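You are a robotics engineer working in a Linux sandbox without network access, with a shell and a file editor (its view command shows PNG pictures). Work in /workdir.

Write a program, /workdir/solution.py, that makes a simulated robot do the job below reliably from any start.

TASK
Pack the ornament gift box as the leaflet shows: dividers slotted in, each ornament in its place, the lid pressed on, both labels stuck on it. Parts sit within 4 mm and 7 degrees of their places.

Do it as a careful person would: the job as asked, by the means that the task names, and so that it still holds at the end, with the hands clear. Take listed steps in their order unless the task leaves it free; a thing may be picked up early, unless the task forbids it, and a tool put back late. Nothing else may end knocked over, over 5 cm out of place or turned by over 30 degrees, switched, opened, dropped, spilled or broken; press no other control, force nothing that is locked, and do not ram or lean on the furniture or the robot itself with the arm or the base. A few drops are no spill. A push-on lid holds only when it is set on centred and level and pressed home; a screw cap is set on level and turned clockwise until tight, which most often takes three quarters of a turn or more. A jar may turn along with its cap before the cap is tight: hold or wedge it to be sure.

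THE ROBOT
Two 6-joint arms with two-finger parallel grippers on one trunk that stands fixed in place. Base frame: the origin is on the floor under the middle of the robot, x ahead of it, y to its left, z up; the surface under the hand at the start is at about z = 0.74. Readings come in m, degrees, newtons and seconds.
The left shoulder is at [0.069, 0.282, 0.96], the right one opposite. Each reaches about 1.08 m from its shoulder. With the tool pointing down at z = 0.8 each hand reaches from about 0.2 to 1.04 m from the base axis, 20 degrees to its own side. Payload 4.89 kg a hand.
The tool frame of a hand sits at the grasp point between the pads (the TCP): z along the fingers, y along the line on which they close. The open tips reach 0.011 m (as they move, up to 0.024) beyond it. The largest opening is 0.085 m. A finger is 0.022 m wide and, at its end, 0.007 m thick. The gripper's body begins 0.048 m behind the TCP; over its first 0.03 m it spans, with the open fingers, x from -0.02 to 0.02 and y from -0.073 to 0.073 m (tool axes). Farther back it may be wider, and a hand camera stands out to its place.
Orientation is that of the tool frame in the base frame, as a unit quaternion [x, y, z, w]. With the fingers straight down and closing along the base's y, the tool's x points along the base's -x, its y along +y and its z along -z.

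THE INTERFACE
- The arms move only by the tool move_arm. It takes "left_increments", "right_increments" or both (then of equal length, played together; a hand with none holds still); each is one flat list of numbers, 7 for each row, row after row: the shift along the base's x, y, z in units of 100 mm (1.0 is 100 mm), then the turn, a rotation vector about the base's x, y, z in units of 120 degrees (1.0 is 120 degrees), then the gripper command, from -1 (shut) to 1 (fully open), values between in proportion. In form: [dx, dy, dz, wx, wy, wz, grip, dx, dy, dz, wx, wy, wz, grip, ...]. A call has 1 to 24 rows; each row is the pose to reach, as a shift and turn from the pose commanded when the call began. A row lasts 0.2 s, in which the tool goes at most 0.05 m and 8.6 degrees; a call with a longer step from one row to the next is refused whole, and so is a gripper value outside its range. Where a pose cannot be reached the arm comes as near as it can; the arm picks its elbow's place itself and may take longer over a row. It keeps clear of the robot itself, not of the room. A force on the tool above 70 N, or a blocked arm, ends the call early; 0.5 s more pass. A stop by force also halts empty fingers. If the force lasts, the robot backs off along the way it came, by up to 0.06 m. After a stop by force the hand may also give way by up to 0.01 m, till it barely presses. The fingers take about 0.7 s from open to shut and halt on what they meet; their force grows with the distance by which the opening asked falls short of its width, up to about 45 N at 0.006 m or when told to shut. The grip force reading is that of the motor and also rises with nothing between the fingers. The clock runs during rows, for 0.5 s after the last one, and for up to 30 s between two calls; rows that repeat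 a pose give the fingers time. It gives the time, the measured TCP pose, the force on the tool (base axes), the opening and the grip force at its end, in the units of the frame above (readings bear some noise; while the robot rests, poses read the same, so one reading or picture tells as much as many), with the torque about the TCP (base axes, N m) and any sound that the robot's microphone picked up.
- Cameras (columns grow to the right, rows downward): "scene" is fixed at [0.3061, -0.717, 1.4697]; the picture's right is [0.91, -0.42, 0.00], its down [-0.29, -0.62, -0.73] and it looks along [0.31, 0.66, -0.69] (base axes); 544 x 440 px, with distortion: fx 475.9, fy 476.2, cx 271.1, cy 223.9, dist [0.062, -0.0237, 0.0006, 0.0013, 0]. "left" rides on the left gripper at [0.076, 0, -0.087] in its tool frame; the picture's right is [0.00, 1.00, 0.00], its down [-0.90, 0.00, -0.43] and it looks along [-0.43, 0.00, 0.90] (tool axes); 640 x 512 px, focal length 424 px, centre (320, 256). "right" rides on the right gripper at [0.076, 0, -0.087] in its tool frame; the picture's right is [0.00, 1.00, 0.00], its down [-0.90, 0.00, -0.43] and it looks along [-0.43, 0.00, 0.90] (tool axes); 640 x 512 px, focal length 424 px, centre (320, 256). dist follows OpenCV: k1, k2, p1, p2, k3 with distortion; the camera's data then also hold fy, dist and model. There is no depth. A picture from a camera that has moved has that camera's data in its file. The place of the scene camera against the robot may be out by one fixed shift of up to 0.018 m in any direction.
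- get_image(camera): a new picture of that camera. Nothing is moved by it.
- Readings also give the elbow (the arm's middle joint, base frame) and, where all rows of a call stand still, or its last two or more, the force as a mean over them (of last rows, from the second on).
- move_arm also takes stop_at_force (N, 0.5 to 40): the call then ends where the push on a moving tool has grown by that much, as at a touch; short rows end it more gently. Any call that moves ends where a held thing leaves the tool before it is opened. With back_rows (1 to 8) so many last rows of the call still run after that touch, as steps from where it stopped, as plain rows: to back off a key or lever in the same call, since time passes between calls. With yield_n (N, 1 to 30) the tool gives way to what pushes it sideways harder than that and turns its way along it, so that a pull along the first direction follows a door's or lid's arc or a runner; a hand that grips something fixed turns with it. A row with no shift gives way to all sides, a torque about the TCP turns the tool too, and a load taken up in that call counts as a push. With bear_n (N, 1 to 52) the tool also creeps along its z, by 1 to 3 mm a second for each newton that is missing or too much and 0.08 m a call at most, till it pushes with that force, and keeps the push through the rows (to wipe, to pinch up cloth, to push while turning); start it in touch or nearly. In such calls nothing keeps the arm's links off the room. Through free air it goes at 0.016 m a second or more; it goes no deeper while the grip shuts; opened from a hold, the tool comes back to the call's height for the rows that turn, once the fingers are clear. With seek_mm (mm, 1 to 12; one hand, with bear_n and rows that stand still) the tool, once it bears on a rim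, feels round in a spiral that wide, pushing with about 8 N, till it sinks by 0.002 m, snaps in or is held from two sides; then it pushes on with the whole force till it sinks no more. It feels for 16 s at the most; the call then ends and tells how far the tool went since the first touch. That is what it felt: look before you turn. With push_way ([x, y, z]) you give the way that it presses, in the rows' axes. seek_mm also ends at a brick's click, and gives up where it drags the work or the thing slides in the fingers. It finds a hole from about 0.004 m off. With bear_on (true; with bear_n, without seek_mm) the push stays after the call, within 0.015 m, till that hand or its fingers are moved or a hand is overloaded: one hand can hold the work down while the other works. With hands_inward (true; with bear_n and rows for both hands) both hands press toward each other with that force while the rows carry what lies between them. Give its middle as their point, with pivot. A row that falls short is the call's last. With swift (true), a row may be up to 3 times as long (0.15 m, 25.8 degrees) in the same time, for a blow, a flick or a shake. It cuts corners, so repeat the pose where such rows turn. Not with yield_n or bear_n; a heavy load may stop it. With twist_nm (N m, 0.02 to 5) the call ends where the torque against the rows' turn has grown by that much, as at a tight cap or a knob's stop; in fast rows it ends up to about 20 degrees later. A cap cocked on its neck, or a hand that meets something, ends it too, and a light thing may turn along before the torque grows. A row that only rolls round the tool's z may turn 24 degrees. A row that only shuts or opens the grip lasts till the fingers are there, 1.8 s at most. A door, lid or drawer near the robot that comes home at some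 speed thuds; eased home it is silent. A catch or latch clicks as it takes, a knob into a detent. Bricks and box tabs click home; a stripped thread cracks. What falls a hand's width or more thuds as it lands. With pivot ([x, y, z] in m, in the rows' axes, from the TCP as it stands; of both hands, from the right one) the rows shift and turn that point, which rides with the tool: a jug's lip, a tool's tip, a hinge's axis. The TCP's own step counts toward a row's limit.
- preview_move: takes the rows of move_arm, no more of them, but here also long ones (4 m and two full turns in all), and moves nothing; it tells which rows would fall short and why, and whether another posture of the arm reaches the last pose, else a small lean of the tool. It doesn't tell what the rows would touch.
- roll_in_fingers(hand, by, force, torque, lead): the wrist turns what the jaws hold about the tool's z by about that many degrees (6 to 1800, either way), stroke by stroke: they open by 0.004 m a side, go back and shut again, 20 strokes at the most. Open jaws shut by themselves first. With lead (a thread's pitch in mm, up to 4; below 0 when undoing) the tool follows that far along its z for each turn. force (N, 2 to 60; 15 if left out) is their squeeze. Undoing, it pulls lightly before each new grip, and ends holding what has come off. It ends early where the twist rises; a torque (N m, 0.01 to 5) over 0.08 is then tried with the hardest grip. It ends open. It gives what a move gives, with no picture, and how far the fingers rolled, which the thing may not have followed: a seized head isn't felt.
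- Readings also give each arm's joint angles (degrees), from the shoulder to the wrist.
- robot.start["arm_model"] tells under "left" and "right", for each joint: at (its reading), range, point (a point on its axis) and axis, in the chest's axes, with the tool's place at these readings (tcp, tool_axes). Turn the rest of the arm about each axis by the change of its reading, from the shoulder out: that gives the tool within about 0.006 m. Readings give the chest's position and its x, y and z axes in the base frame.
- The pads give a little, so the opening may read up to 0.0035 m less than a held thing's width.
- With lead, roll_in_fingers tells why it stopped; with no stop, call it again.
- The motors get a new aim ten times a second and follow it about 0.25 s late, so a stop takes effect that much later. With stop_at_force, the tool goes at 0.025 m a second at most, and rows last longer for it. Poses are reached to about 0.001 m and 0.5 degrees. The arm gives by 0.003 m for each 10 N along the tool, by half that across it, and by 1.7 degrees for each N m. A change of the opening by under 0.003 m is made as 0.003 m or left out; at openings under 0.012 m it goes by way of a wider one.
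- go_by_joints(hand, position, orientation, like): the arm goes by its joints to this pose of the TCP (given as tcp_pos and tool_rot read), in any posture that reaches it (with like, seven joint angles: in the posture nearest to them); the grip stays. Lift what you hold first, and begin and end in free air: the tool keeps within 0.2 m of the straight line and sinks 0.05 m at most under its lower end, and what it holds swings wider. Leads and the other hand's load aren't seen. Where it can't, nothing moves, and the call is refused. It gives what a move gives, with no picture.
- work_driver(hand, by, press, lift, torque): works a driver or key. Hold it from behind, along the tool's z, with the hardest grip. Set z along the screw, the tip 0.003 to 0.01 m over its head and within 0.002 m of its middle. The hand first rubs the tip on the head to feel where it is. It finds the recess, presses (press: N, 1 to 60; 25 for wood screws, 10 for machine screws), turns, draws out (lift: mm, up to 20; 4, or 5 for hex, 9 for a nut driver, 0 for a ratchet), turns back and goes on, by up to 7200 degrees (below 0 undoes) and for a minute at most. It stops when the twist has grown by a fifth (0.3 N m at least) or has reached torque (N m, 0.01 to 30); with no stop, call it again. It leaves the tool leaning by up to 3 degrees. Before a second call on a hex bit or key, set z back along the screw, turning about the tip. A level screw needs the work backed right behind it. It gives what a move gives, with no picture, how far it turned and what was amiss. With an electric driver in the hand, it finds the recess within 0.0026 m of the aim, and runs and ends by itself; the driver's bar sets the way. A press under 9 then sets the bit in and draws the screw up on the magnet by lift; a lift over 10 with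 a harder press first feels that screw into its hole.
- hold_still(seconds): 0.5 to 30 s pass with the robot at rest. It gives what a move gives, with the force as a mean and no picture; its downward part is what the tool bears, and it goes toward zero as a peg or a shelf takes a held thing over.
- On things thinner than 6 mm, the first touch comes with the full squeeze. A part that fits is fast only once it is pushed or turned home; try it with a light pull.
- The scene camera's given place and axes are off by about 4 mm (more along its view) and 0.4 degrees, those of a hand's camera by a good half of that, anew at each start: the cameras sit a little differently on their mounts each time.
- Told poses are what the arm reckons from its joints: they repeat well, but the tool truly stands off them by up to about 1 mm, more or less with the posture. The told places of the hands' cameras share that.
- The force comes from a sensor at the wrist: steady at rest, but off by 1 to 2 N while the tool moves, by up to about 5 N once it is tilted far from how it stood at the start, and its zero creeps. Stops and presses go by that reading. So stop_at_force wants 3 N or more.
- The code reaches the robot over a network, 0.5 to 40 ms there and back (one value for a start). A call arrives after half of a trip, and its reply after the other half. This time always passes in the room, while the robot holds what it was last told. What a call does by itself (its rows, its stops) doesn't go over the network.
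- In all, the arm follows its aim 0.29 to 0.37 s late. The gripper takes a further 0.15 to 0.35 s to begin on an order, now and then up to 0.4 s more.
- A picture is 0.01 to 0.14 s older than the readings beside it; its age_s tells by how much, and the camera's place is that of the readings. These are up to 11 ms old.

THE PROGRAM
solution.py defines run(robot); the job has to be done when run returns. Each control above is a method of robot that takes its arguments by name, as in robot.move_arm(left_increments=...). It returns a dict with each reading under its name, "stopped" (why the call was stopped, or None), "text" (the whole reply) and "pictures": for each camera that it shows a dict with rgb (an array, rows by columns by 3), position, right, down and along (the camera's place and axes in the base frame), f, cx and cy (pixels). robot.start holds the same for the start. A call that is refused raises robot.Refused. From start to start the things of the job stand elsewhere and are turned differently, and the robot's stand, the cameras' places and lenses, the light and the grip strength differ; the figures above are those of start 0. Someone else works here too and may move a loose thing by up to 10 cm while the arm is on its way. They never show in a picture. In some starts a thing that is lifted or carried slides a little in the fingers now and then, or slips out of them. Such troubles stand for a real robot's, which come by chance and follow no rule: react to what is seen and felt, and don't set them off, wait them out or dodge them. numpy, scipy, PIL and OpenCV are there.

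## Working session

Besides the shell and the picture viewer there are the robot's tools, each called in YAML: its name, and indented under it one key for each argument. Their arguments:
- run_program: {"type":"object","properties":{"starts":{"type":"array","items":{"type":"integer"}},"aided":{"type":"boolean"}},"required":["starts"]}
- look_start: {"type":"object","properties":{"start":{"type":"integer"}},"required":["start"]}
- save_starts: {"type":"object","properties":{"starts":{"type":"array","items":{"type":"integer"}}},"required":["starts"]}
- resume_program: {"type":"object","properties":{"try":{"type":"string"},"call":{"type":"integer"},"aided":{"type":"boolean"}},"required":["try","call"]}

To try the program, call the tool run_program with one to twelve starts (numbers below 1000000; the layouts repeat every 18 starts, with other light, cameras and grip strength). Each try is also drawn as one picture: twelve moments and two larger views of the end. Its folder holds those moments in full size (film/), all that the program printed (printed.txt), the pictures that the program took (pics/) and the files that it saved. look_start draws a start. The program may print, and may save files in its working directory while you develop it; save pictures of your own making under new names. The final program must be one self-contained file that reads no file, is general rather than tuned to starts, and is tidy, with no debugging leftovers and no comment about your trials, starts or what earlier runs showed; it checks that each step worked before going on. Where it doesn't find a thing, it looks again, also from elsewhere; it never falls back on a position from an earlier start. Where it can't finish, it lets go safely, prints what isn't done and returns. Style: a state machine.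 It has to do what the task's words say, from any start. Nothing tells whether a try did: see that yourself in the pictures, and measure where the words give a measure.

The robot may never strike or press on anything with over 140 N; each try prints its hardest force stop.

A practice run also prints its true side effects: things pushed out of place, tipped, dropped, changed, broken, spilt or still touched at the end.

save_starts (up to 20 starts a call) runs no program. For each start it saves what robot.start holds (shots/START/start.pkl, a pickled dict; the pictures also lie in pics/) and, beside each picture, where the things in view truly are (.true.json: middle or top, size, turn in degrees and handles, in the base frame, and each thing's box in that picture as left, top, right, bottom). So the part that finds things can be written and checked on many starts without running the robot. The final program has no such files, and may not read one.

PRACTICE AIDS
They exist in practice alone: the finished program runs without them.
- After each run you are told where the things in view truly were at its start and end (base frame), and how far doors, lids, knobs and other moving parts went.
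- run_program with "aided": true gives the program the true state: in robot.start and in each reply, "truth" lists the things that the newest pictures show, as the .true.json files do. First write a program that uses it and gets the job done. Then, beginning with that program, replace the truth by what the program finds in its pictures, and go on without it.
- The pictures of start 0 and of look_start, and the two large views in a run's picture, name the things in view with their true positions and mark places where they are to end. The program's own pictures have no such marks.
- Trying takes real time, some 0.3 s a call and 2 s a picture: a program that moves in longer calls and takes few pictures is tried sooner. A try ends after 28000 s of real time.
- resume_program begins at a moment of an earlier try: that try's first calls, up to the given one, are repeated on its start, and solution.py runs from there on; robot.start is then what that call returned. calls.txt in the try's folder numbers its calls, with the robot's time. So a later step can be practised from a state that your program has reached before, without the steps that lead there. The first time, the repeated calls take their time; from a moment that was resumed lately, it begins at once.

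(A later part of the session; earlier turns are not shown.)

```bash
cd /workdir && wc -l src/*.py && cat src/55_ornament.py
```

```text
    97 src/10_geometry.py
    95 src/20_view.py
   182 src/25_outline.py
   111 src/26_fixtures.py
   207 src/27_ornaments.py
   117 src/28_fallen.py
   269 src/30_arm.py
   257 src/40_bench.py
   269 src/50_steps.py
   297 src/52_divider.py
   354 src/55_ornament.py
   408 src/60_lid.py
    56 src/70_run.py
  2719 total


@dataclass
class Push:
    """A push across a cell, in millimetres: with the back of the shut fingers, or with one pad of the open hand."""
    start: float            # y of the pushing face
    end: float
    height: float = 3.0     # of the finger tip over the tray's floor
    opening: float = 0.0
    lean: float = 0.0


@dataclass
class Way:
    """How one kind of ornament is handled, in millimetres. The cells leave no room for the fingers
    round its place, so it is set down beside it and pushed, or let go from a little higher."""
    width: float            # between the pads
    squeeze: float          # the opening asked for
    release: float
    depth: float            # of the finger tips beyond its middle
    along: tuple            # places along it where it can be gripped
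    down_y: float           # where it is set down
    drop: float = 0.0
    push: Push = None


WAYS = {
    "cone": Way(29.6, 26.6, 32, 5, (-4,), 32, push=Push(49.5, 39.3)),
    "yarn": Way(31, 23, 37, 4, (0,), 33.5, push=Push(52, 40.8)),
    "gold": Way(35, 32, 37, 4.5, (0,), 60.9, drop=28),
    "red": Way(35, 32, 37, 4.5, (0,), 60.9, drop=28),
    "cinnamon": Way(28, 24, 31, 5, (0, 15, -15, 28, -28), 49.5, push=Push(32, 48.2)),
    "sprig": Way(25, 22, 31.5, 1, (0, -12, 12), 29.6, drop=7.5, push=Push(45, 34.7, 21, 65, 12)),
}
CAP_TILT = 50.0


class Ornament(Step):
    """Puts one ornament of a kind in its place: x, y (mm) and yaw in the tray."""
    vital = False

    def __init__(self, bench, name, kind, x, y, yaw):
        super().__init__(bench, name)
        self.kind, self.shape, self.way = kind, SHAPES[kind], WAYS[kind]
        self.place_in_tray = (x * MM, y * MM, self.shape.rest, yaw)
        self.thing = self.cap = self.view = None
        self.lying = None       # where it is thought to lie in its cell
        self.pushed_to = None

    # ---- finding it

    def measure(self, views, frame, any_way=False, **plays):
        """Its frame near a rough one; None if nothing fits there."""
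        turns = {"cone": np.arange(0, 360, 45), "sprig": (0, 180)}.get(self.kind, (0,)) if any_way else (0,)
        share, frame = max((fit_ornament(views, self.kind, frame.moved((0, 0, t)), **plays) for t in turns),
                           key=lambda fit: fit[0])
        if self.kind == "sprig":
            berries, by_berries = match_berries(views, frame)
            if berries > 0.45:
                across = by_berries.local(frame.pos)[1]
                frame = Frame(by_berries.place((0, across * (abs(across) > 0.003), 0)), by_berries.yaw)
        return frame if share > 0.5 else None

    def find(self):
        bench = self.bench
        likely = [t for t in bench.things if t.kind == self.kind
                  or (SHAPES[t.kind].colour == self.shape.colour and t.blur > 0.3)]
        if not likely:
            return State.SEARCH
        wanted = min(likely, key=lambda t: (t.kind != self.kind) + length(t.frame.pos - bench.tray.pos))
        bench.things.remove(wanted)
        self.view = bench.look_at(wanted.frame.pos)
        bench.note(self.view)
        near = [t for t in bench.things if t.kind == self.kind and length(t.frame.pos - wanted.frame.pos) < 0.04]
        if not near:
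            return State.FIND
        self.thing = min(near, key=lambda t: t.blur + length(t.frame.pos - wanted.frame.pos))
        start = self.view.on_level(self.view.project(self.thing.frame.pos), TABLE + 0.002 + self.shape.rest)
        frame = self.measure([self.view], Frame(start, self.thing.frame.yaw), True, z_play=0.3)
        if frame is None:
            bench.things.remove(self.thing)
            return State.FIND
        self.thing.frame = frame
        self.cap = self.look_for_cap() if self.kind in BAUBLES else None
        return State.PICK

    def look_for_cap(self):
        """The direction of a bauble's cap: seen from above or else from the sides. None if it does not show."""
        bench, arm, views, centre = self.bench, self.bench.arm, [self.view], self.thing.frame.pos

        def look_from(yaws, slant):
            pose = next(bench.viewpoints(arm, centre, 0.17, slant, yaws), None)
            if pose and self.can_go(arm, pose):
                bench.travel(arm, pose, rest=2)
                views.append(arm.look())
                return (self.measure(views, self.thing.frame, z_play=3) or self.thing.frame).pos
            return centre

        cap, low = find_cap(self.view, self.kind, centre), (0.0, None)
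        for yaw in arm.outward(centre) + np.array([0, 80, 155, -155, -80]):
            if cap is None and low[0] < 0.2:
                centre = look_from(yaw + span(15, 15), 63)
                cap, low = find_cap(views[-1], self.kind, centre), find_low_cap(views, centre)
        if cap is None:
            return low[1] if low[0] > 0.06 else None
        if squareness(views[-1], centre, cap) < 0.77:
            centre = look_from(bearing(-cap) + span(30, 15), min(np.degrees(np.arccos(cap[2])), 63))
            caps = [(view, find_cap(view, self.kind, centre)) for view in views]
            seen = [(squareness(view, centre, way), k) for k, (view, way) in enumerate(caps) if way is not None]
            cap = caps[max(seen)[1]][1] if seen else cap
        return cap

    # ---- choosing a grip

    def holding(self, twist, lean=(0.0, 0.0, 0.0), along=0.0, depth=None):
        depth = self.way.depth if depth is None else depth
        return Hold(Pose(np.array([along * MM, 0.0, 0.0]), twist, lean).backed(tip_reach(self.way.width * MM) - depth * MM))

    def upright_grips(self, arm, frame, cap):
        """Picks after which the hand can put it straight down in the tray, each with its hold."""
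        if cap is not None:
            first = np.cross(cap, (1.0, 0.01, 0.0) if cap[2] > 0.99 else UP)
            for angle, twist in itertools.product(range(0, 360, 15), (0, 180)):
                across = turn(cap * angle) @ first / length(first)
                hold = self.holding(twist)
                axes = np.column_stack([np.cross(across, cap), across, cap]) @ turn([0.0, -CAP_TILT, 0.0])
                pick = pose_from(frame.pos + axes @ hold.tool.pos, axes @ hold.tool.axes, 0.0)
                if length(pick.lean) < 58 and abs(across[2]) < 0.3:
                    yield arm.unwound(pick), hold
        else:
            for along, twist in itertools.product(self.way.along, (0, 180)):
                hold = self.holding(twist, along=along)
                for yaw in range(0, 360, 15) if self.kind in BALLS else (0,):
                    yield hold.pose(arm, frame.moved((0, 0, yaw))), hold

    def openings(self):
        return 2 * self.shape.half[1] + np.array([0.016, 0.008])

    def set_down(self, turned=0.0):
        x, y, z, yaw = self.place_in_tray
        return self.bench.in_tray((x, np.sign(y) * self.way.down_y * MM, z + self.way.drop * MM, yaw + turned))

    def plan_direct(self, frame, cap):
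        bench = self.bench
        clutter = bench.clutter(self.thing, max(TABLE, frame.pos[2] - self.shape.rest))
        for arm in bench.nearer_first(frame.pos):
            room, moves, ends = bench.room(arm), [], {}
            blocks = np.vstack([room, clutter])
            for (pick, hold), turned in itertools.product(self.upright_grips(arm, frame, cap),
                                                          (0, 180) if self.kind == "cinnamon" else (0,)):
                put = hold.pose(arm, self.set_down(turned))
                key = tuple(np.r_[put.pos, put.yaw].round(4))
                if key not in ends:
                    around = [put.shifted(y * heading(put.yaw + 90)) for y in (-0.035, 0.035)]
                    ends[key] = bench.is_free(arm, around + [put.at_height(CRUISE)], 0.03, room)
                for opening in self.openings() if ends[key] else ():
                    gap = self.grasp_gap(arm, pick, opening, self.way.width * MM, blocks)
                    if gap >= 0:
                        turns = abs(pick.yaw - arm.outward(pick.pos)) + abs(put.yaw - arm.outward(put.pos))
                        cost = 0.00002 * turns + 0.3 * abs(hold.tool.pos[0]) - opening - min(gap, 0.006)
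                        moves.append((cost, len(moves), Move(arm, pick, opening, hold, turn=turned), put))
                        break
            for _, _, move, put in sorted(moves)[:6]:
                if self.can_go(arm, move.pick.backed(0.05), put.at_height(CRUISE)):
                    return move
        return None

    def any_grips(self):
        """All grips with which it can be moved, the plainest first: the hold as the fingers come down and as they
        have closed, the opening that this takes in addition, and how far a finger may give way on the table."""
        leans = [np.zeros(3)] + [size * heading(way) for size in (12, 22, 32, 40, 48) for way in range(0, 360, 30)]
        twists = range(0, 360, 30) if self.kind in BALLS else (0, 180)
        for skew, depth, give in ((0, 4, 0), (0, 0, 0), (25, 3, 0), (-25, 3, 0), (45, 2, 0), (-45, 2, 0), (0, -1, 5.5)):
            for lean, along, twist in itertools.product(leans, self.way.along, twists):
                if not (skew and self.kind in BALLS):
                    yield (self.holding(twist + skew, lean, along, depth),
                           self.holding(twist, lean @ spin(skew), along, depth),
                           0.036 * np.tan(np.radians(abs(skew))), give * MM)

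    def plan_aside(self):
        """A move to a free place on the table; if it can be, one from where it can be taken straight to the tray."""
        bench, frame, width = self.bench, self.thing.frame, self.way.width * MM
        clutter = bench.clutter(self.thing, max(TABLE, frame.pos[2] - self.shape.rest))
        spots = bench.free_spots()
        spots = spots[:3] + spots[3::max(1, len(spots) // 8)]
        arms = [(arm, np.vstack([bench.room(arm), clutter]), np.vstack([bench.room(arm), bench.clutter(self.thing)]))
                for arm in bench.nearer_first(frame.pos)]
        halfway = None
        for (taking, hold, wider, give), (arm, here, there) in itertools.product(self.any_grips(), arms):
            pick = taking.pose(arm, frame)
            holds = [self.holding(0, (pitch, 0.0, 0.0)) for pitch in (0, 18, -45)] if self.kind in BALLS else [hold]
            if self.cap is not None:
                least = 0.35 if halfway else min(0.35, self.cap[2] - 0.03)
                holds = [held for held in holds if held.tool.axes[2] @ pick.axes.T @ self.cap > least]
            opening = holds and arm.joints(pick) and next(
                (o for o in self.openings() + wider if self.grasp_gap(arm, pick.backed(give), o, width, here) >= 0), None)
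            if not opening or not self.can_go(arm, pick.backed(0.05)):
                continue
            for held, spot, yaw in itertools.product(holds, spots, span(135, 45)):
                aside = Frame(spot + self.shape.rest * UP, arm.outward(spot) + yaw - held.tool.yaw)
                put = held.pose(arm, aside)
                cap = None if self.cap is None else put.axes @ pick.axes.T @ self.cap
                if (self.grasp_gap(arm, put.backed(1.2 * give), self.way.release * MM + 0.004, width, there) >= 0
                        and self.can_go(arm, pick.backed(0.05), put.backed(0.05))):
                    halfway = halfway or Move(arm, pick, opening, held, aside)
                    if cap is not None and cap[2] < 0.35:
                        break
                    if self.plan_direct(aside, cap):
                        return Move(arm, pick, opening, held, aside)
        return halfway

    # ---- moving it

    def pick(self):
        planned = self.thing.frame
        self.move = move = self.plan_direct(planned, self.cap) or self.plan_aside()
        if move is None:
            raise Trouble("no arm can take it")
        view = self.hover()
        frame = self.measure([self.view, view], planned, z_play=3)
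        again = frame and self.measure([view], frame, z_play=0.01)
        if again is None or length(again.pos - frame.pos) > 0.003 or length(flat(frame.pos - planned.pos)) > 0.005:
            self.bench.note(view)
            return State.FIND
        frame = Frame(frame.pos, planned.yaw) if self.kind in BALLS else frame
        move.pick = Hold.of(planned, move.pick).pose(move.arm, frame)
        reach = self.shape.half[0] - self.shape.half[1]
        self.come_down()
        self.take(self.way.squeeze * MM, (0.018, 0.04), np.linspace((-reach, 0, 0), (reach, 0, 0), 5), 0.02)
        self.bench.things.remove(self.thing)
        self.lift()
        return State.SET_ASIDE if move.aside else State.PLACE

    def set_aside(self):
        bench, move, arm = self.bench, self.move, self.move.arm
        put = move.hold.pose(arm, move.aside)
        bench.travel(arm, put.raised(0.035))
        if not arm.holds:
            raise Trouble("it has slipped out of the fingers")
        arm.touch(put, 4)
        arm.grip(self.way.release * MM + 0.004)
        arm.go(put.backed(0.05), step=0.012, rest=0)
        bench.things.append(Thing(self.kind, move.aside))
        return State.FIND

    def place(self):
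        move, arm = self.move, self.move.arm
        if move.aside:
            return State.SET_ASIDE
        view = self.show_tray(move.hold.pose(arm, self.set_down(move.turn)).at_height(CRUISE - 0.02))
        expected = move.hold.frame(arm.actual)
        share, frame = fit_ornament([view], self.kind, expected, yaw_play=0.3, z_play=0.01)
        slide = expected.local(frame.pos)[0]
        if share > 0.8 and abs(slide) > 0.005 and self.kind not in BAUBLES:
            move.hold = Hold.of(Frame(expected.place((slide, 0, 0)), expected.yaw), arm.actual)
        put = move.hold.pose(arm, self.set_down(move.turn))
        arm.go(put.at_height(RIM + 0.045), rest=0)
        return self.lower(put)

    def lower(self, put):
        """Sets it down in its cell and draws the hand out."""
        arm = self.move.arm
        if arm.touch(put, 4) and arm.pose.pos[2] > put.pos[2] + (0.005 if self.way.drop else 0.012):
            raise Trouble("it met something on the way down")
        arm.grip(self.way.release * MM)
        arm.go(put.at_height(RIM + 0.04), step=0.008, rest=0)
        self.lying, self.pushed_to = self.set_down().moved((0, 0, 0, -self.way.drop)), None
        return State.CHECK

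    # ---- bringing it to its exact place

    def error(self):
        """How far it lies from its place: along the cell and outward (mm), and turned (degrees)."""
        goal = self.bench.in_tray(self.place_in_tray)
        along, across, _ = (self.lying.pos - goal.pos) @ spin(self.bench.tray.yaw) / MM
        turned = 0.0 if self.kind in BALLS else wrap(self.lying.yaw - goal.yaw)
        return along, across * np.sign(self.place_in_tray[1]), turned

    def check(self):
        bench = self.bench
        if self.lying is None:
            return State.FIND
        view = bench.look_at(self.lying.pos + 0.3 * flat(bench.tray.pos - self.lying.pos), 0.25, self.move.arm)
        before = bench.tray
        if not bench.track_tray(view):
            bench.refind_tray(bench.arm)
            self.lying = Frame(bench.tray.place(before.local(self.lying.pos)), self.lying.yaw + bench.tray.yaw - before.yaw)
            return State.CHECK
        bench.note(view)
        frame = self.measure([view], self.lying, z_play=0.01)
        if frame is None or length(frame.pos - self.lying.pos) > 0.02:
            self.lying = None
            return State.FIND
        self.lying = frame
        bench.things = [t for t in bench.things if SHAPES[t.kind].colour != self.shape.colour
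                        or (np.abs(frame.local(t.frame.pos)) > self.shape.half)[:2].any()]
        along, across, turned = self.error()
        if self.way.push and (self.is_short() or self.is_off_line()):
            return State.CORRECT
        bench.packed.append((self.kind, self.place_in_tray))
        self.judge(np.hypot(along, across), turned)
        return State.DONE

    def is_short(self):
        push = self.way.push
        return self.error()[1] * np.sign(push.start - push.end) > 1.8

    def is_off_line(self):
        """Whether a push would not do, and there is still room for the fingers round it."""
        along, across, turned = self.error()
        near_set_down = abs(across + abs(self.place_in_tray[1]) / MM - self.way.down_y) < 3
        return near_set_down and (abs(along) > 2.2 or abs(turned) > 6)

    def correct(self):
        return self.shift() if self.is_off_line() else self.push()

    def shift(self):
        """Takes it again where it lies and sets it down in line with its place."""
        move, arm = self.move, self.move.arm
        along, _, turned = self.error()
        move.hold = self.holding(round(move.hold.tool.yaw / 180) * 180, along=min(self.way.along, key=abs))
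        put = move.hold.pose(arm, self.set_down(move.turn))
        pick = replace(put, yaw=put.yaw + turned).shifted(along * MM * heading(self.bench.tray.yaw))
        self.bench.travel(arm, pick.at_height(RIM + 0.04), opening=self.way.release * MM, rest=3)
        if arm.touch(pick, 5) and arm.pose.pos[2] > pick.pos[2] + 0.004:
            raise Trouble("the fingers met something beside it")
        arm.squeeze(self.way.squeeze * MM, arm.pose)
        arm.go(pick.raised(0.003), put.raised(0.003), step=0.002)
        return self.lower(put)

    def push(self):
        """Pushes it across its cell; a further push goes as much farther as is still missing."""
        arm, push = self.move.arm, self.way.push
        x, y, _, yaw = self.place_in_tray
        direction, across = np.sign(push.end - push.start), self.error()[1]
        end = push.end if self.pushed_to is None else self.pushed_to - across
        start = push.start if push.opening else end + across - 3 * direction
        outward = np.sign(y) * heading(self.bench.tray.yaw + 90)

        def pose(face):
            at = self.bench.in_tray((x + self.way.along[0] * MM * np.cos(np.radians(yaw)),
                                     np.sign(y) * face * MM, push.height * MM, 0))
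            down = self.move.hold.tool.yaw + self.set_down(self.move.turn).yaw
            hand = arm.unwound(tips_at(at.pos, down, push.lean * direction * outward, push.opening * MM))
            sideways = hand.axes[:, 1] * np.sign(hand.axes[:, 1] @ outward) * direction
            return hand.shifted(sideways * MM * (push.opening / 2 if push.opening else -13))

        self.bench.travel(arm, pose(start).backed(0.045), opening=push.opening * MM, rest=4)
        if arm.touch(pose(start), 5) and arm.pose.pos[2] > pose(start).pos[2] + 0.004:
            raise Trouble("the fingers met something beside it")
        arm.go(pose(end), step=0.001)
        arm.go(pose(end - direction), pose(end - direction).backed(0.05), step=0.012, rest=0)
        self.lying, self.pushed_to = self.lying.moved((*(-across * outward[:2]), 0)), end
        return State.CHECK
```

```bash
cd /workdir && cat src/60_lid.py src/70_run.py && cat harness.py
```

```text
# ------------------------------------------------------------------ the lid and its labels

LID_ON = RIM + 0.0025       # height of its top when it is home
BOW_MIDDLE = 0.008          # over the lid's top


def spot_bows(view):
    """The red patches that are too large for a ball, the largest first: each one's radius, and its place
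    if it is on a lid that lies on the table."""
    level = LID_TOP + BOW_MIDDLE
    gaps = disc(0.014 * view.scale(view.on_level(view.centre, level)))
    mask = cv2.morphologyEx((view.colours["red"] & view.clear).astype(np.uint8), cv2.MORPH_CLOSE, gaps)
    radii = cv2.distanceTransform(np.pad(mask, 1), cv2.DIST_L2, 5)[1:-1, 1:-1]
    peaks = np.argwhere((radii > 8) & (radii == cv2.dilate(radii, disc(25))))
    patches = [(radii[tuple(peak)] / view.scale(point), point)
               for peak, point in zip(peaks, view.on_level(peaks[:, ::-1], level))]
    return sorted((patch for patch in patches if 0.0163 < patch[0] < 0.03), key=lambda patch: -patch[0])


def fit_bow(view, point):
    return fit_ornament([view], "bow", Frame(point, 0.0), z_play=0.01)


def find_sloping_lid(views, point):
    """The lid at any height and slope, its bow being in line with a point in the first view:
    the share of its outline that agrees, and its frame."""
    spots = np.array([views[0].on_level(views[0].project(point), z) for z in np.arange(LID_TOP, RIM + 0.07, 0.002)])
    start = max((fit_ornament(views, "bow", Frame(spot, 0.0), z_play=10) for spot in spots[::4]), key=lambda f: f[0])
    ridges = [cv2.morphologyEx(view.smooth @ BLUISH, cv2.MORPH_TOPHAT, disc(7)) for view in views]
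    ridges = [np.clip(ridge / (20 + np.abs(view.smooth @ BLUISH)), 0, 0.2) * view.clear
              for view, ridge in zip(views, ridges)]
    bow, angles = start[1].pos, corners(span(90, 3), span(28, 4), span(28, 4))
    for reach in (0.005, 0.0025, 0.0015):
        axes = Rotation.from_euler("ZYX", angles, degrees=True).as_matrix()
        points = bow + (LID.points[::3] - BOW_MIDDLE * UP) @ axes.transpose(0, 2, 1)
        score = sum(view.lookup(cv2.dilate(ridge, disc(2 * reach * view.scale(bow))), view.project(points)).mean(1)
                    for view, ridge in zip(views, ridges))
        best = np.argsort(-score)[:40]
        angles = (angles[best, None] + 200 * reach * corners(*[span(2, 1)] * 3)).reshape(-1, 3)
    return max((fit_outline(views, LID, frame_from(bow - BOW_MIDDLE * way[:, 2], way), free=6)
                for way in axes[best[::5]]), key=lambda fit: fit[0])


class Lid(Step):
    """Takes the lid by its bow and presses it onto the tray."""

    def __init__(self, bench):
        super().__init__(bench, "the lid")
        self.snapped = False
        self.attempts = self.pushes = 0

    def measure(self):
        """Looks closely at each red thing that may be the bow until the lid shows under one."""
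        bench = self.bench
        patches = sorted((patch for view in bench.views for patch in spot_bows(view)
                          if bench.is_on_table(patch[1], view)), key=lambda patch: -patch[0])
        places = ([bench.lid.pos] if bench.lid else []) + [place for _, place in patches]
        for _ in range(5):
            if not places:
                break
            looked_at = places[0]
            view = bench.look_at(looked_at, 0.3, slant=10)
            seen = [place for _, place in spot_bows(view) if bench.is_on_table(place, view)]
            places = [place for place in seen + places if length(flat(place - looked_at)) > 0.05]
            for place in [place for place in seen if length(flat(place - looked_at)) <= 0.05][:1]:
                share, frame = fit_lid(view, fit_bow(view, place)[1].pos, LID_TOP)
                if share < 0.6:
                    views = [view] + bench.look_round(place)
                    share, frame = max((share, frame), find_sloping_lid(views, place), key=lambda fit: fit[0])
                if share > 0.35:
                    bench.lid = frame
                    bench.things = [t for t in bench.things if length(flat(t.frame.pos - frame.pos)) > 0.05]
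                    return True
        bench.lid = None
        return False

    def find(self):
        return State.PICK if self.measure() else State.SEARCH

    def goal(self, turned, height=0.0):
        return Frame(at_height(self.bench.tray.pos, LID_ON + height), self.bench.tray.yaw + turned)

    def plan(self):
        bench = self.bench
        clutter = bench.clutter(but=bench.lid)
        for lean in [np.zeros(3)] + [size * heading(way) for size in (10, 20, 30) for way in (0, 180, 90, 270)]:
            for arm in bench.nearer_first(bench.lid.pos):
                room, moves = bench.room(arm), []
                for twist, turned in itertools.product((90, 270, 0, 180), (0, 180)):
                    hold = Hold(tips_at((0, 0, 0.0025 + 0.0003 * length(lean)), twist, lean, 0.036))
                    pick, put = hold.pose(arm, bench.lid), hold.pose(arm, self.goal(turned))
                    if (self.grasp_gap(arm, pick, 0.06, 0.036, np.vstack([room, clutter])) >= 0
                            and bench.is_free(arm, [put, put.raised(0.07)], 0.036, room)):
                        cost = abs(pick.yaw - put.yaw) + 0.5 * abs(put.yaw - arm.outward(put.pos)) + 200 * (twist % 180 == 0)
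                        moves.append((cost, len(moves), Move(arm, pick, 0.06, hold, turn=turned), put))
                for _, _, move, put in sorted(moves):
                    if self.can_go(arm, move.pick.backed(0.05), put.raised(0.07)):
                        return move
        raise Trouble("no arm can take it")

    def pick(self):
        bench = self.bench
        self.move = move = self.plan()
        view = self.hover()
        share, bow = fit_bow(view, bench.lid.place(BOW_MIDDLE * UP))
        if share < 0.5 or length(bow.pos - bench.lid.place(BOW_MIDDLE * UP)) > 0.004:
            return State.FIND
        if not bench.lid.pitch:
            share, frame = fit_outline([view], LID, home_in([view], LID, bench.lid, 0.003, 1.5)[1])
            move.pick = move.hold.pose(move.arm, frame if share > 0.25 else bench.lid)
        self.come_down()
        self.take(0.031, (0.032, 0.046), corners(span(0.1, 0.05), span(0.07, 0.035), (-0.015,)), 0.022)
        offset = self.goal(0.0).local(bench.lid.pos)
        if length(flat(offset)) < 0.005 and offset[2] < 0.02:
            return self.press_home()
        self.lift()
        bench.lid = None
        return State.PLACE

    def see_in_hand(self, view):
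        """Measures how it sits in the fingers, where it may have slid or turned."""
        tool = self.move.arm.actual
        frame = self.move.hold.frame(tool)
        share, bow = fit_bow(view, frame.pos + BOW_MIDDLE * UP)
        if share > 0.8:
            frame = Frame(at_height(bow.pos, frame.pos[2]), frame.yaw)
        spots = frame.pos + corners(span(0.005, 0.0006), (0.0,), span(0.005, 0.0008)) @ spin(tool.yaw).T
        score, lined = search_outline([view], LID, spots, frame.yaw + span(12, 0.25), 0.0006)
        if score > 0.2:
            frame = Frame(at_height(lined.pos, frame.pos[2]), lined.yaw)
        self.move.hold = Hold.of(frame, tool)

    def hook_corner(self, level):
        """Dips one corner over the tray's, draws it up against the walls and levels off."""
        arm, tray = self.move.arm, self.bench.tray
        corner = (-1) ** self.attempts * np.array([1.0, 1.0, 0.0])
        outward, dip = spin(tray.yaw) @ corner, spin(tray.yaw) @ (corner * (0.9, 1.2, 0.0))
        tipped = replace(level, lean=np.subtract(level.lean, 1.5 * dip)).raised(0.006)
        arm.go(tipped.shifted(0.004 * outward + 0.008 * UP), step=0.003)
        if arm.touch(tipped.shifted(0.004 * outward), 4):
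            raise Trouble("it caught on the tray's rim")
        arm.go(tipped.shifted(-0.0015 * outward), step=0.0005)
        if arm.touch(level.shifted(-0.0015 * outward), 5):
            raise Trouble("it caught on the tray's rim")

    def place(self):
        move, arm = self.move, self.move.arm

        def pose(height):
            return move.hold.pose(arm, self.goal(move.turn, height))

        self.see_in_hand(self.show_tray(pose(0.07)))
        arm.go(pose(0.036), step=0.015, rest=2)
        view = arm.look()
        self.bench.track_tray(view)
        self.see_in_hand(view)
        self.attempts += 1
        if self.attempts > 1:
            self.hook_corner(pose(0.026))
        else:
            arm.go(pose(0.036), step=0.003)
        if arm.touch(arm.pose.at_height(pose(0.004).pos[2]), 4) and arm.pose.pos[2] > pose(0.012).pos[2]:
            raise Trouble("it caught on the tray's rim")
        return self.press_home()

    def press_home(self):
        """Presses it down until it snaps. If it stays silent under two firm pushes, it is left like that."""
        arm = self.move.arm
        weight, seated = arm.force[2], self.move.hold.pose(arm, self.goal(0.0)).pos[2]
        for _ in range(30):
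            self.snapped = self.snapped or "snap" in str(arm.reading.get("heard"))
            if self.snapped or arm.force[2] - weight > 52:
                break
            arm.follow(arm.pose.raised(-0.0015), step=0.002)
        self.pushes += 1
        arm.follow(arm.pose.at_height(max(arm.actual.pos[2], seated)), step=0.003)
        arm.grip(0.06)
        arm.go(arm.pose.backed(0.05), step=0.015, rest=0)
        return State.CHECK

    def check(self):
        bench = self.bench
        bench.lid = bench.lid or self.goal(0.0)
        if not self.snapped and self.pushes < 2:
            return State.FIND
        view = bench.look_at(bench.tray.pos, 0.3, slant=10)
        if not bench.track_tray(view):
            bench.refind_tray(bench.arm)
            return State.CHECK
        share, bow = fit_bow(view, self.goal(0.0, BOW_MIDDLE).pos)
        if share < 0.4 or length(flat(bow.pos - bench.tray.pos)) > 0.008:
            self.snapped = False
            return State.FIND
        bench.lid, self.flaw = self.goal(0.0), None if self.snapped else "it did not snap home"
        return State.DONE


class Label(Step):
    """Peels a label off the dispenser and lays it on the lid, where the other hand holds it down as it is let go."""
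    vital = False
    PLACES = ((-0.0683, -0.0522), (0.068, -0.0523))     # on the lid
    FLAP = 0.0333           # from a label's free end to where it bends in front of the fingers
    STUB = 0.005            # from there to the finger tips
    DEPTH = 0.0115          # how deep its other end then sits between them
    LET_GO = 0.014          # the opening that frees it
    PRESSES = (0.033, 0.016, 0.0)       # openings at which the finger tips together cover its length

    def __init__(self, bench, name, index):
        super().__init__(bench, name)
        self.index = index
        self.outline = Outline([Edge(a, b, REDDER) for a, b, _ in sides(0.025, LABEL_WIDTHS[index] / 2, 0.0)], 0.003)
        self.end = Outline(LABEL_ENDS[index], 0.002)
        self.on_dispenser = Outline(LABEL_ENDS[index] + DISPENSER_EDGES, 0.003)
        self.carried = False

    def is_on_dispenser(self, view):
        return self.end.shows([view], self.bench.dispenser, 0.001) > 0.3

    def keep_facing(self, frame):
        """The dispenser's new frame, the same way round as before."""
        return Frame(frame.pos, frame.yaw + 180 * (abs(wrap(frame.yaw - self.bench.dispenser.yaw)) > 90))

    def find(self):
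        bench = self.bench
        view = bench.look_at(bench.dispenser.pos, 0.24, slant=10)
        score, frame = find_dispenser([view])
        if score < 0.35:
            return State.SEARCH
        bench.dispenser = self.keep_facing(fit_outline([view], DISPENSER, frame)[1])
        if not self.is_on_dispenser(view):
            raise Trouble("it is neither on the dispenser nor in its place")
        return State.PICK

    def search(self):
        super().search()
        score, frame = find_dispenser(self.bench.views)
        if score > 0.12:
            self.bench.dispenser = self.keep_facing(frame)
        return State.FIND

    def goal(self, index, turned):
        lid = Frame(at_height(self.bench.tray.pos, LID_ON), self.bench.tray.yaw + turned)
        return Frame(lid.place((*self.PLACES[index], 0.0)), lid.yaw)

    def laying(self, arm, goal, tool):
        """Poses from over the lid down to it, the tool turned and leaning as given. The label's free end comes
        straight down on its place and stays there while the fingers go round it, until that end lies flat."""
        lean, poses = length(tool.lean), []
        for angle in np.linspace(90 - lean, 0.4 * lean - 3, 5):
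            fold = goal.place(np.array([0.025, 0, 0]) + turn([0, angle, 0]) @ (-self.FLAP, 0, 0))
            poses.append(arm.unwound(tips_at(fold, goal.yaw + tool.yaw, lean * heading(goal.yaw)).backed(self.STUB)))
        return [poses[0].raised(0.025)] + poses

    def holding(self, arm, goal, laid):
        """The pose in which the other hand has a finger tip's edge on the free end, clear of this hand."""
        bench, other = self.bench, arm.partner
        body = np.vstack([arm.spheres(pose, opening) for pose, opening in (
            (laid, 0.0), (laid, self.LET_GO), (laid.backed(0.03), self.LET_GO))])
        blocks = np.vstack([bench.room(other, laid), block(bench.lid, (0, 0, 0), (0, 0, 0), 0.026)])
        choices = []
        for lean, way, twist in itertools.product((0, 10, 20, 30, 40), goal.yaw + 180 + span(90, 15), (0, 90, 180, 270)):
            to_middle = turn(-lean * heading(way + 90)) @ heading(way) * (0.0065 if twist % 180 else 0.011)
            pose = other.unwound(tips_at(goal.place((0.0185, 0, 0)) + to_middle, way + twist, lean * heading(way)))
            spheres = [other.spheres(p, 0.0) for p in (pose, pose.raised(0.01), pose.raised(0.01).backed(0.04))]
            if all(s is not None for s in spheres):
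                spheres = np.vstack(spheres)
                between = np.linalg.norm(spheres[:, None, :3] - body[:, :3], axis=-1) - spheres[:, 3:] - body[:, 3]
                choices.append((-min(between.min(), clearance(blocks, spheres)), len(choices), pose))
        blocks = np.vstack([blocks, bench.clutter()])
        for overlap, _, pose in sorted(choices)[:12]:
            if overlap < 0 and bench.route(other, pose.raised(0.01).backed(0.04), blocks, other.park):
                return pose
        return None

    def pressing(self, arm, goal, side):
        """Poses just over the label for each opening with which it is pressed on."""
        return [arm.unwound(tips_at(goal.pos + 0.008 * UP, goal.yaw + side, opening=opening)) for opening in self.PRESSES]

    def pinch(self, arm, index, side, lean):
        """The pose in which the fingers close on a label's end."""
        dispenser = self.bench.dispenser
        return arm.unwound(tips_at(dispenser.place((-0.0328, LABEL_ROWS[index], 0.0005)), dispenser.yaw + side,
                                   lean * heading(dispenser.yaw)))
< truncated lines 286-337 >
...f.carried, bench.label_turn = True, move.turn
        return State.PLACE

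    def offset(self, view):
        """How far the hand has to be set along the label, for how deep it sits in the fingers.
        Its edge shows as a bright line between them."""
        tool, depths = self.move.arm.pose, np.arange(0.0, 0.026, 0.0002)
        points = tool.pos + corners((0.011,), span(0.003, 0.0002), tip_reach(0.0) - depths) @ tool.axes.T
        light = np.log(view.sample(view.rgb.mean(-1), view.project(points)).reshape(-1, len(depths)) + 10)
        ridge = light[4:-4] - np.maximum(light[:-8], light[8:])
        line = ridge[ridge[:, 30:50].mean(1).argmax(), 30:]
        bright = line[:20].mean()
        if bright < 0.3:
            return 0.0
        return 0.73 * (np.clip(depths[30 + np.cumsum(line - bright / 2).argmax()], 0.008, 0.02) - self.DEPTH)

    def place(self):
        bench, move, arm = self.bench, self.move, self.move.arm
        other, side = arm.partner, move.hold.tool.yaw
        bench.travel(arm, self.laying(arm, self.goal(self.index, move.turn), move.hold.tool)[0], rest=2)
        view, measured = arm.look(), bench.tray
        offset = self.offset(view)
        if bench.track_tray(view) and length(bench.tray.pos - measured.pos) < 0.0045:
            bench.tray = measured
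        else:
            bench.refind_tray(arm)
        goal = self.goal(self.index, move.turn)
        poses = self.laying(arm, Frame(goal.place((offset, 0, 0)), goal.yaw), move.hold.tool)
        holding = self.holding(arm, goal, poses[-1])
        if holding is None:
            raise Trouble("the other hand cannot hold it down")
        bench.travel(arm, poses[0], rest=0)
        arm.go(poses[1].raised(0.006), step=0.01, rest=0)
        arm.go(*poses[1:], step=0.003, rest=2)
        bench.travel(other, holding.raised(0.01).backed(0.04), arm.pose, opening=0.0)
        other.go(holding.raised(0.01), step=0.008, rest=3)
        self.press(other)
        self.carried = False
        arm.grip(self.LET_GO)
        arm.go(arm.pose.backed(0.03), step=0.003)
        other.follow(holding.raised(0.01), step=0.003, rest=0)
        other.go(other.pose.backed(0.04), step=0.01, rest=0)
        for pose, opening in zip(self.pressing(arm, goal, side), self.PRESSES):
            if opening == self.PRESSES[0]:
                bench.travel(arm, pose.raised(0.02), opening=opening)
            arm.go(pose, opening=opening, rest=4)
            self.press(arm)
            arm.follow(pose, step=0.003, rest=0)
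        arm.go(arm.pose.at_height(CRUISE))
        return State.CHECK

    def check(self):
        bench = self.bench
        if bench.label_turn is None:
            return State.FIND
        goal = self.goal(self.index, bench.label_turn)
        for slant in (0, 25, 45):
            view = bench.look_at((goal.pos + at_height(bench.tray.pos, LID_ON)) / 2, 0.25, slant=slant)
            bench.track_tray(view)
            goal = self.goal(self.index, bench.label_turn)
            share, frame = home_in([view], self.outline, goal, 0.015, 12.0)
            if share > 0.55:
                self.judge(length(frame.pos - goal.pos) / MM, wrap(frame.yaw - goal.yaw))
                self.seen = (share, goal.local(frame.pos) / MM, wrap(frame.yaw - goal.yaw))
                return State.DONE
        return State.FIND

    def recover(self):
        for arm in (self.bench.arm, self.bench.arm.partner):
            if arm.pose.pos[2] < CRUISE - 0.03:
                arm.follow(arm.pose.raised(0.03), step=0.006)
        return State.PLACE if self.carried else State.CHECK


# ------------------------------------------------------------------ the state machine

PATIENCE = {State.SEARCH: 3, State.MAKE_ROOM: 6, State.SET_ASIDE: 6, State.RECOVER: 5}      # visits to a state within one step


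def agenda(bench):
    """The steps in the leaflet's order."""
    ornaments = [("pine cone", "cone", 83.7, 24.8, 0), ("yarn ball", "yarn", 84, -24.8, 0),
                 ("gold bauble", "gold", 84, -61.3, 0), ("red bauble", "red", 84, 61.3, 0),
                 ("cinnamon bundle", "cinnamon", 0, 60.4, 0), ("berry sprig", "sprig", 0, 21.7, 0)]
    long = Divider(bench, "the long divider", RACK[0], 0.0)
    return [Survey(bench),
            long,
            Divider(bench, "the first short divider", RACK[1], 0.0573, long),
            Divider(bench, "the second short divider", RACK[2], -0.0573, long),
            *(Ornament(bench, f"the {which} {name}", kind, sign * x, sign * y, yaw + 90 - 90 * sign)
              for name, kind, x, y, yaw in ornaments for which, sign in (("first", 1), ("second", -1))),
            Lid(bench),
            Label(bench, "the price label", 0),
            Label(bench, "the caution label", 1)]


def carry_out(step):
    """Runs a step from state to state, until it is done, has to wait or is given up. False if it is given up."""
    state, reason = State.FIND, "it was not found"
    while state not in (State.DONE, State.WAIT):
        step.visits[state] += 1
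        if step.visits[state] > PATIENCE.get(state, 10):
            step.over, step.flaw = True, reason
            return False
        try:
            state = getattr(step, state.value)()
        except Trouble as trouble:
            reason, state = str(trouble), State.RECOVER
            print(f"{step.name}: {reason}")
    step.over = state is State.DONE
    return True


def run(robot):
    bench = Bench(robot)
    steps = agenda(bench)
    while step := next((step for step in steps if not step.over), None):
        if not carry_out(step):
            with suppress(Trouble):
                step.let_go()
            if step.vital:
                break
    for arm in (bench.arm, bench.arm.partner):
        with suppress(Trouble):
            if arm.pose.pos[2] < arm.park.pos[2] - 0.05:
                bench.travel(arm, arm.park, arm.partner.pose)
    undone = [f"{step.name} ({step.flaw or 'not begun'})" for step in steps if step.flaw or not step.over]
    print("Not done: " + "; ".join(undone) if undone else "The box is packed.")
# development wrapper: logs states, compares with truth when aided
import sys; sys.path.insert(0,'/workdir')
import core, pickle, time, traceback, os, json
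from core import *
np.set_printoptions(precision=1,suppress=True,linewidth=200)
KIND={'red bauble':'red','gold bauble':'gold','red yarn ball':'yarn','gilded pine cone':'cone','berry sprig':'sprig','cinnamon bundle':'cinnamon'}
class Spy:
    def __init__(s,robot): s._r=robot; s.n=0; s.pics=0; s.truth=None; s.t=0; s.log=open('moves.txt','w')
    def __getattr__(s,k):
        v=getattr(s._r,k)
        if k in('move_arm','get_image','preview_move','hold_still'):
            def f(**kw):
                r=v(**kw); s.n+=1
                if k=='get_image': s.truth=r.get('truth'); s.pics+=1
                if k=='preview_move' and 'every row is in reach' not in r['text']: print('      preview',s.n,r['text'][:330].replace('\n',' '))
                if k=='move_arm':
                    s.t=r['time']
                    h='left' if 'left_increments' in kw else 'right'
                    if r['stopped'] and 'as much as was asked' not in r['stopped']: print('      !',s.n,r['stopped'][:90],'w %.1f'%(r[h+'_gripper_width']*1000))
                    print(s.n,h[0],'t%.0f'%s.t,np.array(r[h+'_tcp_pos'])*1000,'F',np.array(r[h+'_ft_force']),'T',np.array(r[h+'_wrist_torque'])*1000,'w %.1f'%(r[h+'_gripper_width']*1000),'rows',len(kw[h+'_increments'])//7,'stop',kw.get('stop_at_force'),(r['stopped'] or '')[:60],file=s.log,flush=True)
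                    if r.get('heard'): print('      heard',s.n,r['heard'])
                return r
            return f
        return v
def tframe(x):
    k=KIND.get(x['name']); c=np.array(x['centre'],float)
    return Frame(c,x['yaw']-(90 if k in('cone','sprig') else 0))
def ttray(spy,b):
    t=[x for x in spy.truth or [] if 'kraft tray' in x['name']]
    return t and Frame(at_height(t[0]['centre'],RIM),b.tray.yaw+wrap(t[0]['yaw']-b.tray.yaw,180))
def run(robot,first=0,restore=None,hook=None,last=99,lost=None,drop=False,droplid=None,film=False,only=None):
    spy=Spy(robot); S={}; real=sys.stdout; sys.stdout=open('log.txt','w',buffering=1)
    look=Arm.look
    def look2(a):
        v=look(a); v.call=spy.n; S['v']=v
        pickle.dump(dict(rgb=v.rgb.astype(np.uint8),f=v.f,cx=v.centre[0],cy=v.centre[1],position=v.told_pos,right=v.told_axes[:,0],down=v.told_axes[:,1],along=v.told_axes[:,2],opening=a.opening,mount=a.mount,grey=a.grey,truth=spy.truth,pose=(a.actual.pos,a.actual.yaw,a.actual.lean),tray=S['b'].tray and (S['b'].tray.pos,S['b'].tray.yaw),tag=S.get('tag')),open('v%04d.pkl'%spy.n,'wb'))
        return v
    Arm.look=look2
    play=Arm._play
    def play2(a,poses,opening,**kw):
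        if film and S.get('tag',('',''))[1]=='place' and 'label' in S['tag'][0] and a.pose.pos[2]<.83 and a.partner.pose.pos[2]<.86:
            r=play(a,poses,opening,**kw); (a if bool(length(a.pose.lean)) and not a is S['b'].arm else a.partner).look(); return r
        return play(a,poses,opening,**kw)
    Arm._play=play2
    ag=core.agenda
    def agenda2(b):
        S['b']=b; steps=ag(b)
        if restore:
            d=pickle.load(open(restore,'rb')); spy.n=d.pop('n')
            for n,(m,g,ask,p) in d.pop('arms').items(): a=b.arms[n]; a.mount,a.grey,a.asked=m,g,ask; a.pose=pose_from(*a._measured(),p)
            b.arm=b.arms[d.pop('arm')]; b.racked=[r for r in RACK if r in d['racked']]; d.pop('racked'); b.__dict__.update(d)
        if restore: b.slotted=[(s.half,s.place_in_tray) for s in steps[1:min(first,4)]]
        if lost: b.racked=list(RACK[first:]); steps[first].frame=Frame(np.array([*lost,TABLE]),0.); steps[first].left_at=steps[first].frame.pos
        if drop:
            for st in steps[1:4]:
                def place(st=st,f=st.place):
                    if hasattr(st,'dropped'): return f()
                    st.dropped=1; arm=st.move.arm; rng=np.random.default_rng(int(abs(b.tray.pos[0])*1e6)+len(b.racked))
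                    goal=st.move.hold.pose(arm,b.in_tray(st.place_in_tray).moved((0,0,st.move.turn))).at_height(CRUISE-.02)
                    b.travel(arm,arm.pose.at_height(CRUISE).toward(goal,rng.uniform(.1,1)),rest=0); l=arm.load; arm.grip(.03); arm.grip(0.); arm.load=l
                    raise Trouble('test drop')
                st.place=place
        if droplid:
            def place(st=steps[16],f=steps[16].place):
                if hasattr(st,'dropped'): return f()
                st.dropped=1; arm=st.move.arm; rng=np.random.default_rng(int(abs(b.tray.pos[0])*1e6))
                goal=st.move.hold.pose(arm,st.goal(st.move.turn,.07)).at_height(CRUISE)
                b.travel(arm,arm.pose.at_height(CRUISE).toward(goal,rng.uniform(*droplid)),rest=0); l=arm.load; arm.grip(.06); arm.grip(.031); arm.load=l
                raise Trouble('test drop')
            steps[16].place=place
        for i,st in enumerate(steps):
            st.i=i
            for name in [s.value for s in State if hasattr(st,s.value)]:
                def wrapd(st=st,name=name,f=getattr(st,name)):
                    S['tag']=(st.name,name); print('--',st.name,name,file=spy.log); n0=spy.n; t0=time.process_time()
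                    if name=='find' and not hasattr(st,'begun'):
                        st.begun=1; print('#%d %s  @%d t=%.0f'%(st.i,st.name,spy.n,spy.t))
                        d={k:v for k,v in b.__dict__.items() if k not in('arms','arm')}; d['n']=spy.n; d['arm']=b.arm.name; d['arms']={n:(a.mount,a.grey,a.asked,a.pose.yaw) for n,a in b.arms.items()}
                        if st.i: pickle.dump({**d,'views':[slim(v) for v in b.views]},open('state%02d.pkl'%st.i,'wb'))
                    try: r=f()
                    finally: pass
                    o=''
                    m=st.move
                    if name=='pick' and m: o+=' %s lean %.0f yaw %.0f open %.0f w %.1f %s'%(m.arm.name,length(m.pick.lean),m.pick.yaw,m.opening*1000,m.arm.opening*1000,'ASIDE' if m.aside else '')
                    if name=='find' and isinstance(st,Divider) and st.slot not in b.racked and st.frame:
                        c=st.frame.place((0,0,-.018)); xs=[x for x in spy.truth or [] if x['name'].endswith(' divider')]
                        o+=' LOOSE p%.0f r%.0f z%.0f'%(st.frame.pitch,st.frame.roll,(c[2]-TABLE)*1000)
                        if xs: x=min(xs,key=lambda x:length(c-x['centre'])); o+=' e%.1f t%d'%(length(c-x['centre'])*1000,x['tilt'])
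                    if name=='find' and isinstance(st,Lid) and b.lid: o+=' lid %s y%.0f p%.1f r%.1f'%(b.lid.pos*1000,b.lid.yaw,b.lid.pitch,b.lid.roll)
                    if name=='check' and getattr(st,'lying',None): o+=' err %s'%np.array(st.error())
                    if st.i==0 and name=='check': o+=' %s %s lid %s'%(b.arms['left'].mount,b.arms['right'].mount,b.lid)
                    if name=='check' and hasattr(st,'seen'): o+=' seen %.2f %s %.1f'%st.seen
                    if name=='check' and isinstance(st,Label):
                        lid=[x for x in spy.truth or [] if 'lid' in x['name']]; lab=[x for x in spy.truth or [] if ('price','caution')[st.index] in x['name']]
                        if lid and lab:
                            g=st.goal(st.index,b.label_turn); L=Frame(np.array(lid[0]['centre'],float),g.yaw+wrap(lid[0]['yaw']-g.yaw,180))
                            o+=' LAB %s'%np.r_[(L.local(lab[0]['centre'])[:2]-st.PLACES[st.index])*1000,wrap(lab[0]['yaw']-L.yaw,180)]
                    T=b.tray and ttray(spy,b)
                    if T and name in('check','place'):
                        o+=' trayerr %s'%np.r_[T.local(b.tray.pos)[:2]*1000,b.tray.yaw-T.yaw]
                        if isinstance(st,Ornament) and name=='check':
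                            g=b.in_tray(st.place_in_tray); G=Frame(T.place((*st.place_in_tray[:2],0)),T.yaw+st.place_in_tray[3]); sg=np.array([1,np.sign(st.place_in_tray[1])])
                            xs=[x for x in spy.truth if KIND.get(x['name'])==st.kind and length(flat(G.local(x['centre'])))<.03]
                            for x in xs: o+=' TRUE %s tilt %s'%(np.r_[((x['centre']-G.pos)@spin(T.yaw))[:2]*1000*sg,0 if st.kind in BALLS else wrap(tframe(x).yaw-G.yaw,180 if st.kind=='cinnamon' else 360)],x['tilt'])
                    if hook: o+=hook(st,name,r,spy,S) or ''
                    print('   %s>%s @%d cpu %.0f%s'%(name,r.value,spy.n,time.process_time()-t0,o))
                    return r
                setattr(st,name,wrapd)
        return [steps[i] for i in only] if only else steps[first:last+1]
    core.agenda=agenda2
    try: core.run(spy)
    except Exception: traceback.print_exc(file=sys.stdout)
    finally: core.agenda=ag; Arm.look=look; Arm._play=play
    print('calls',spy.n,'pics',spy.pics,'t',spy.t); sys.stdout=real; L=open('log.txt').read().splitlines(); print('\n'.join(L[-2:])[-400:])
def slim(v):
    import copy; w=copy.copy(v); w.__dict__.pop('colours',None); w.rgb=v.rgb.astype(np.uint8); return w
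```

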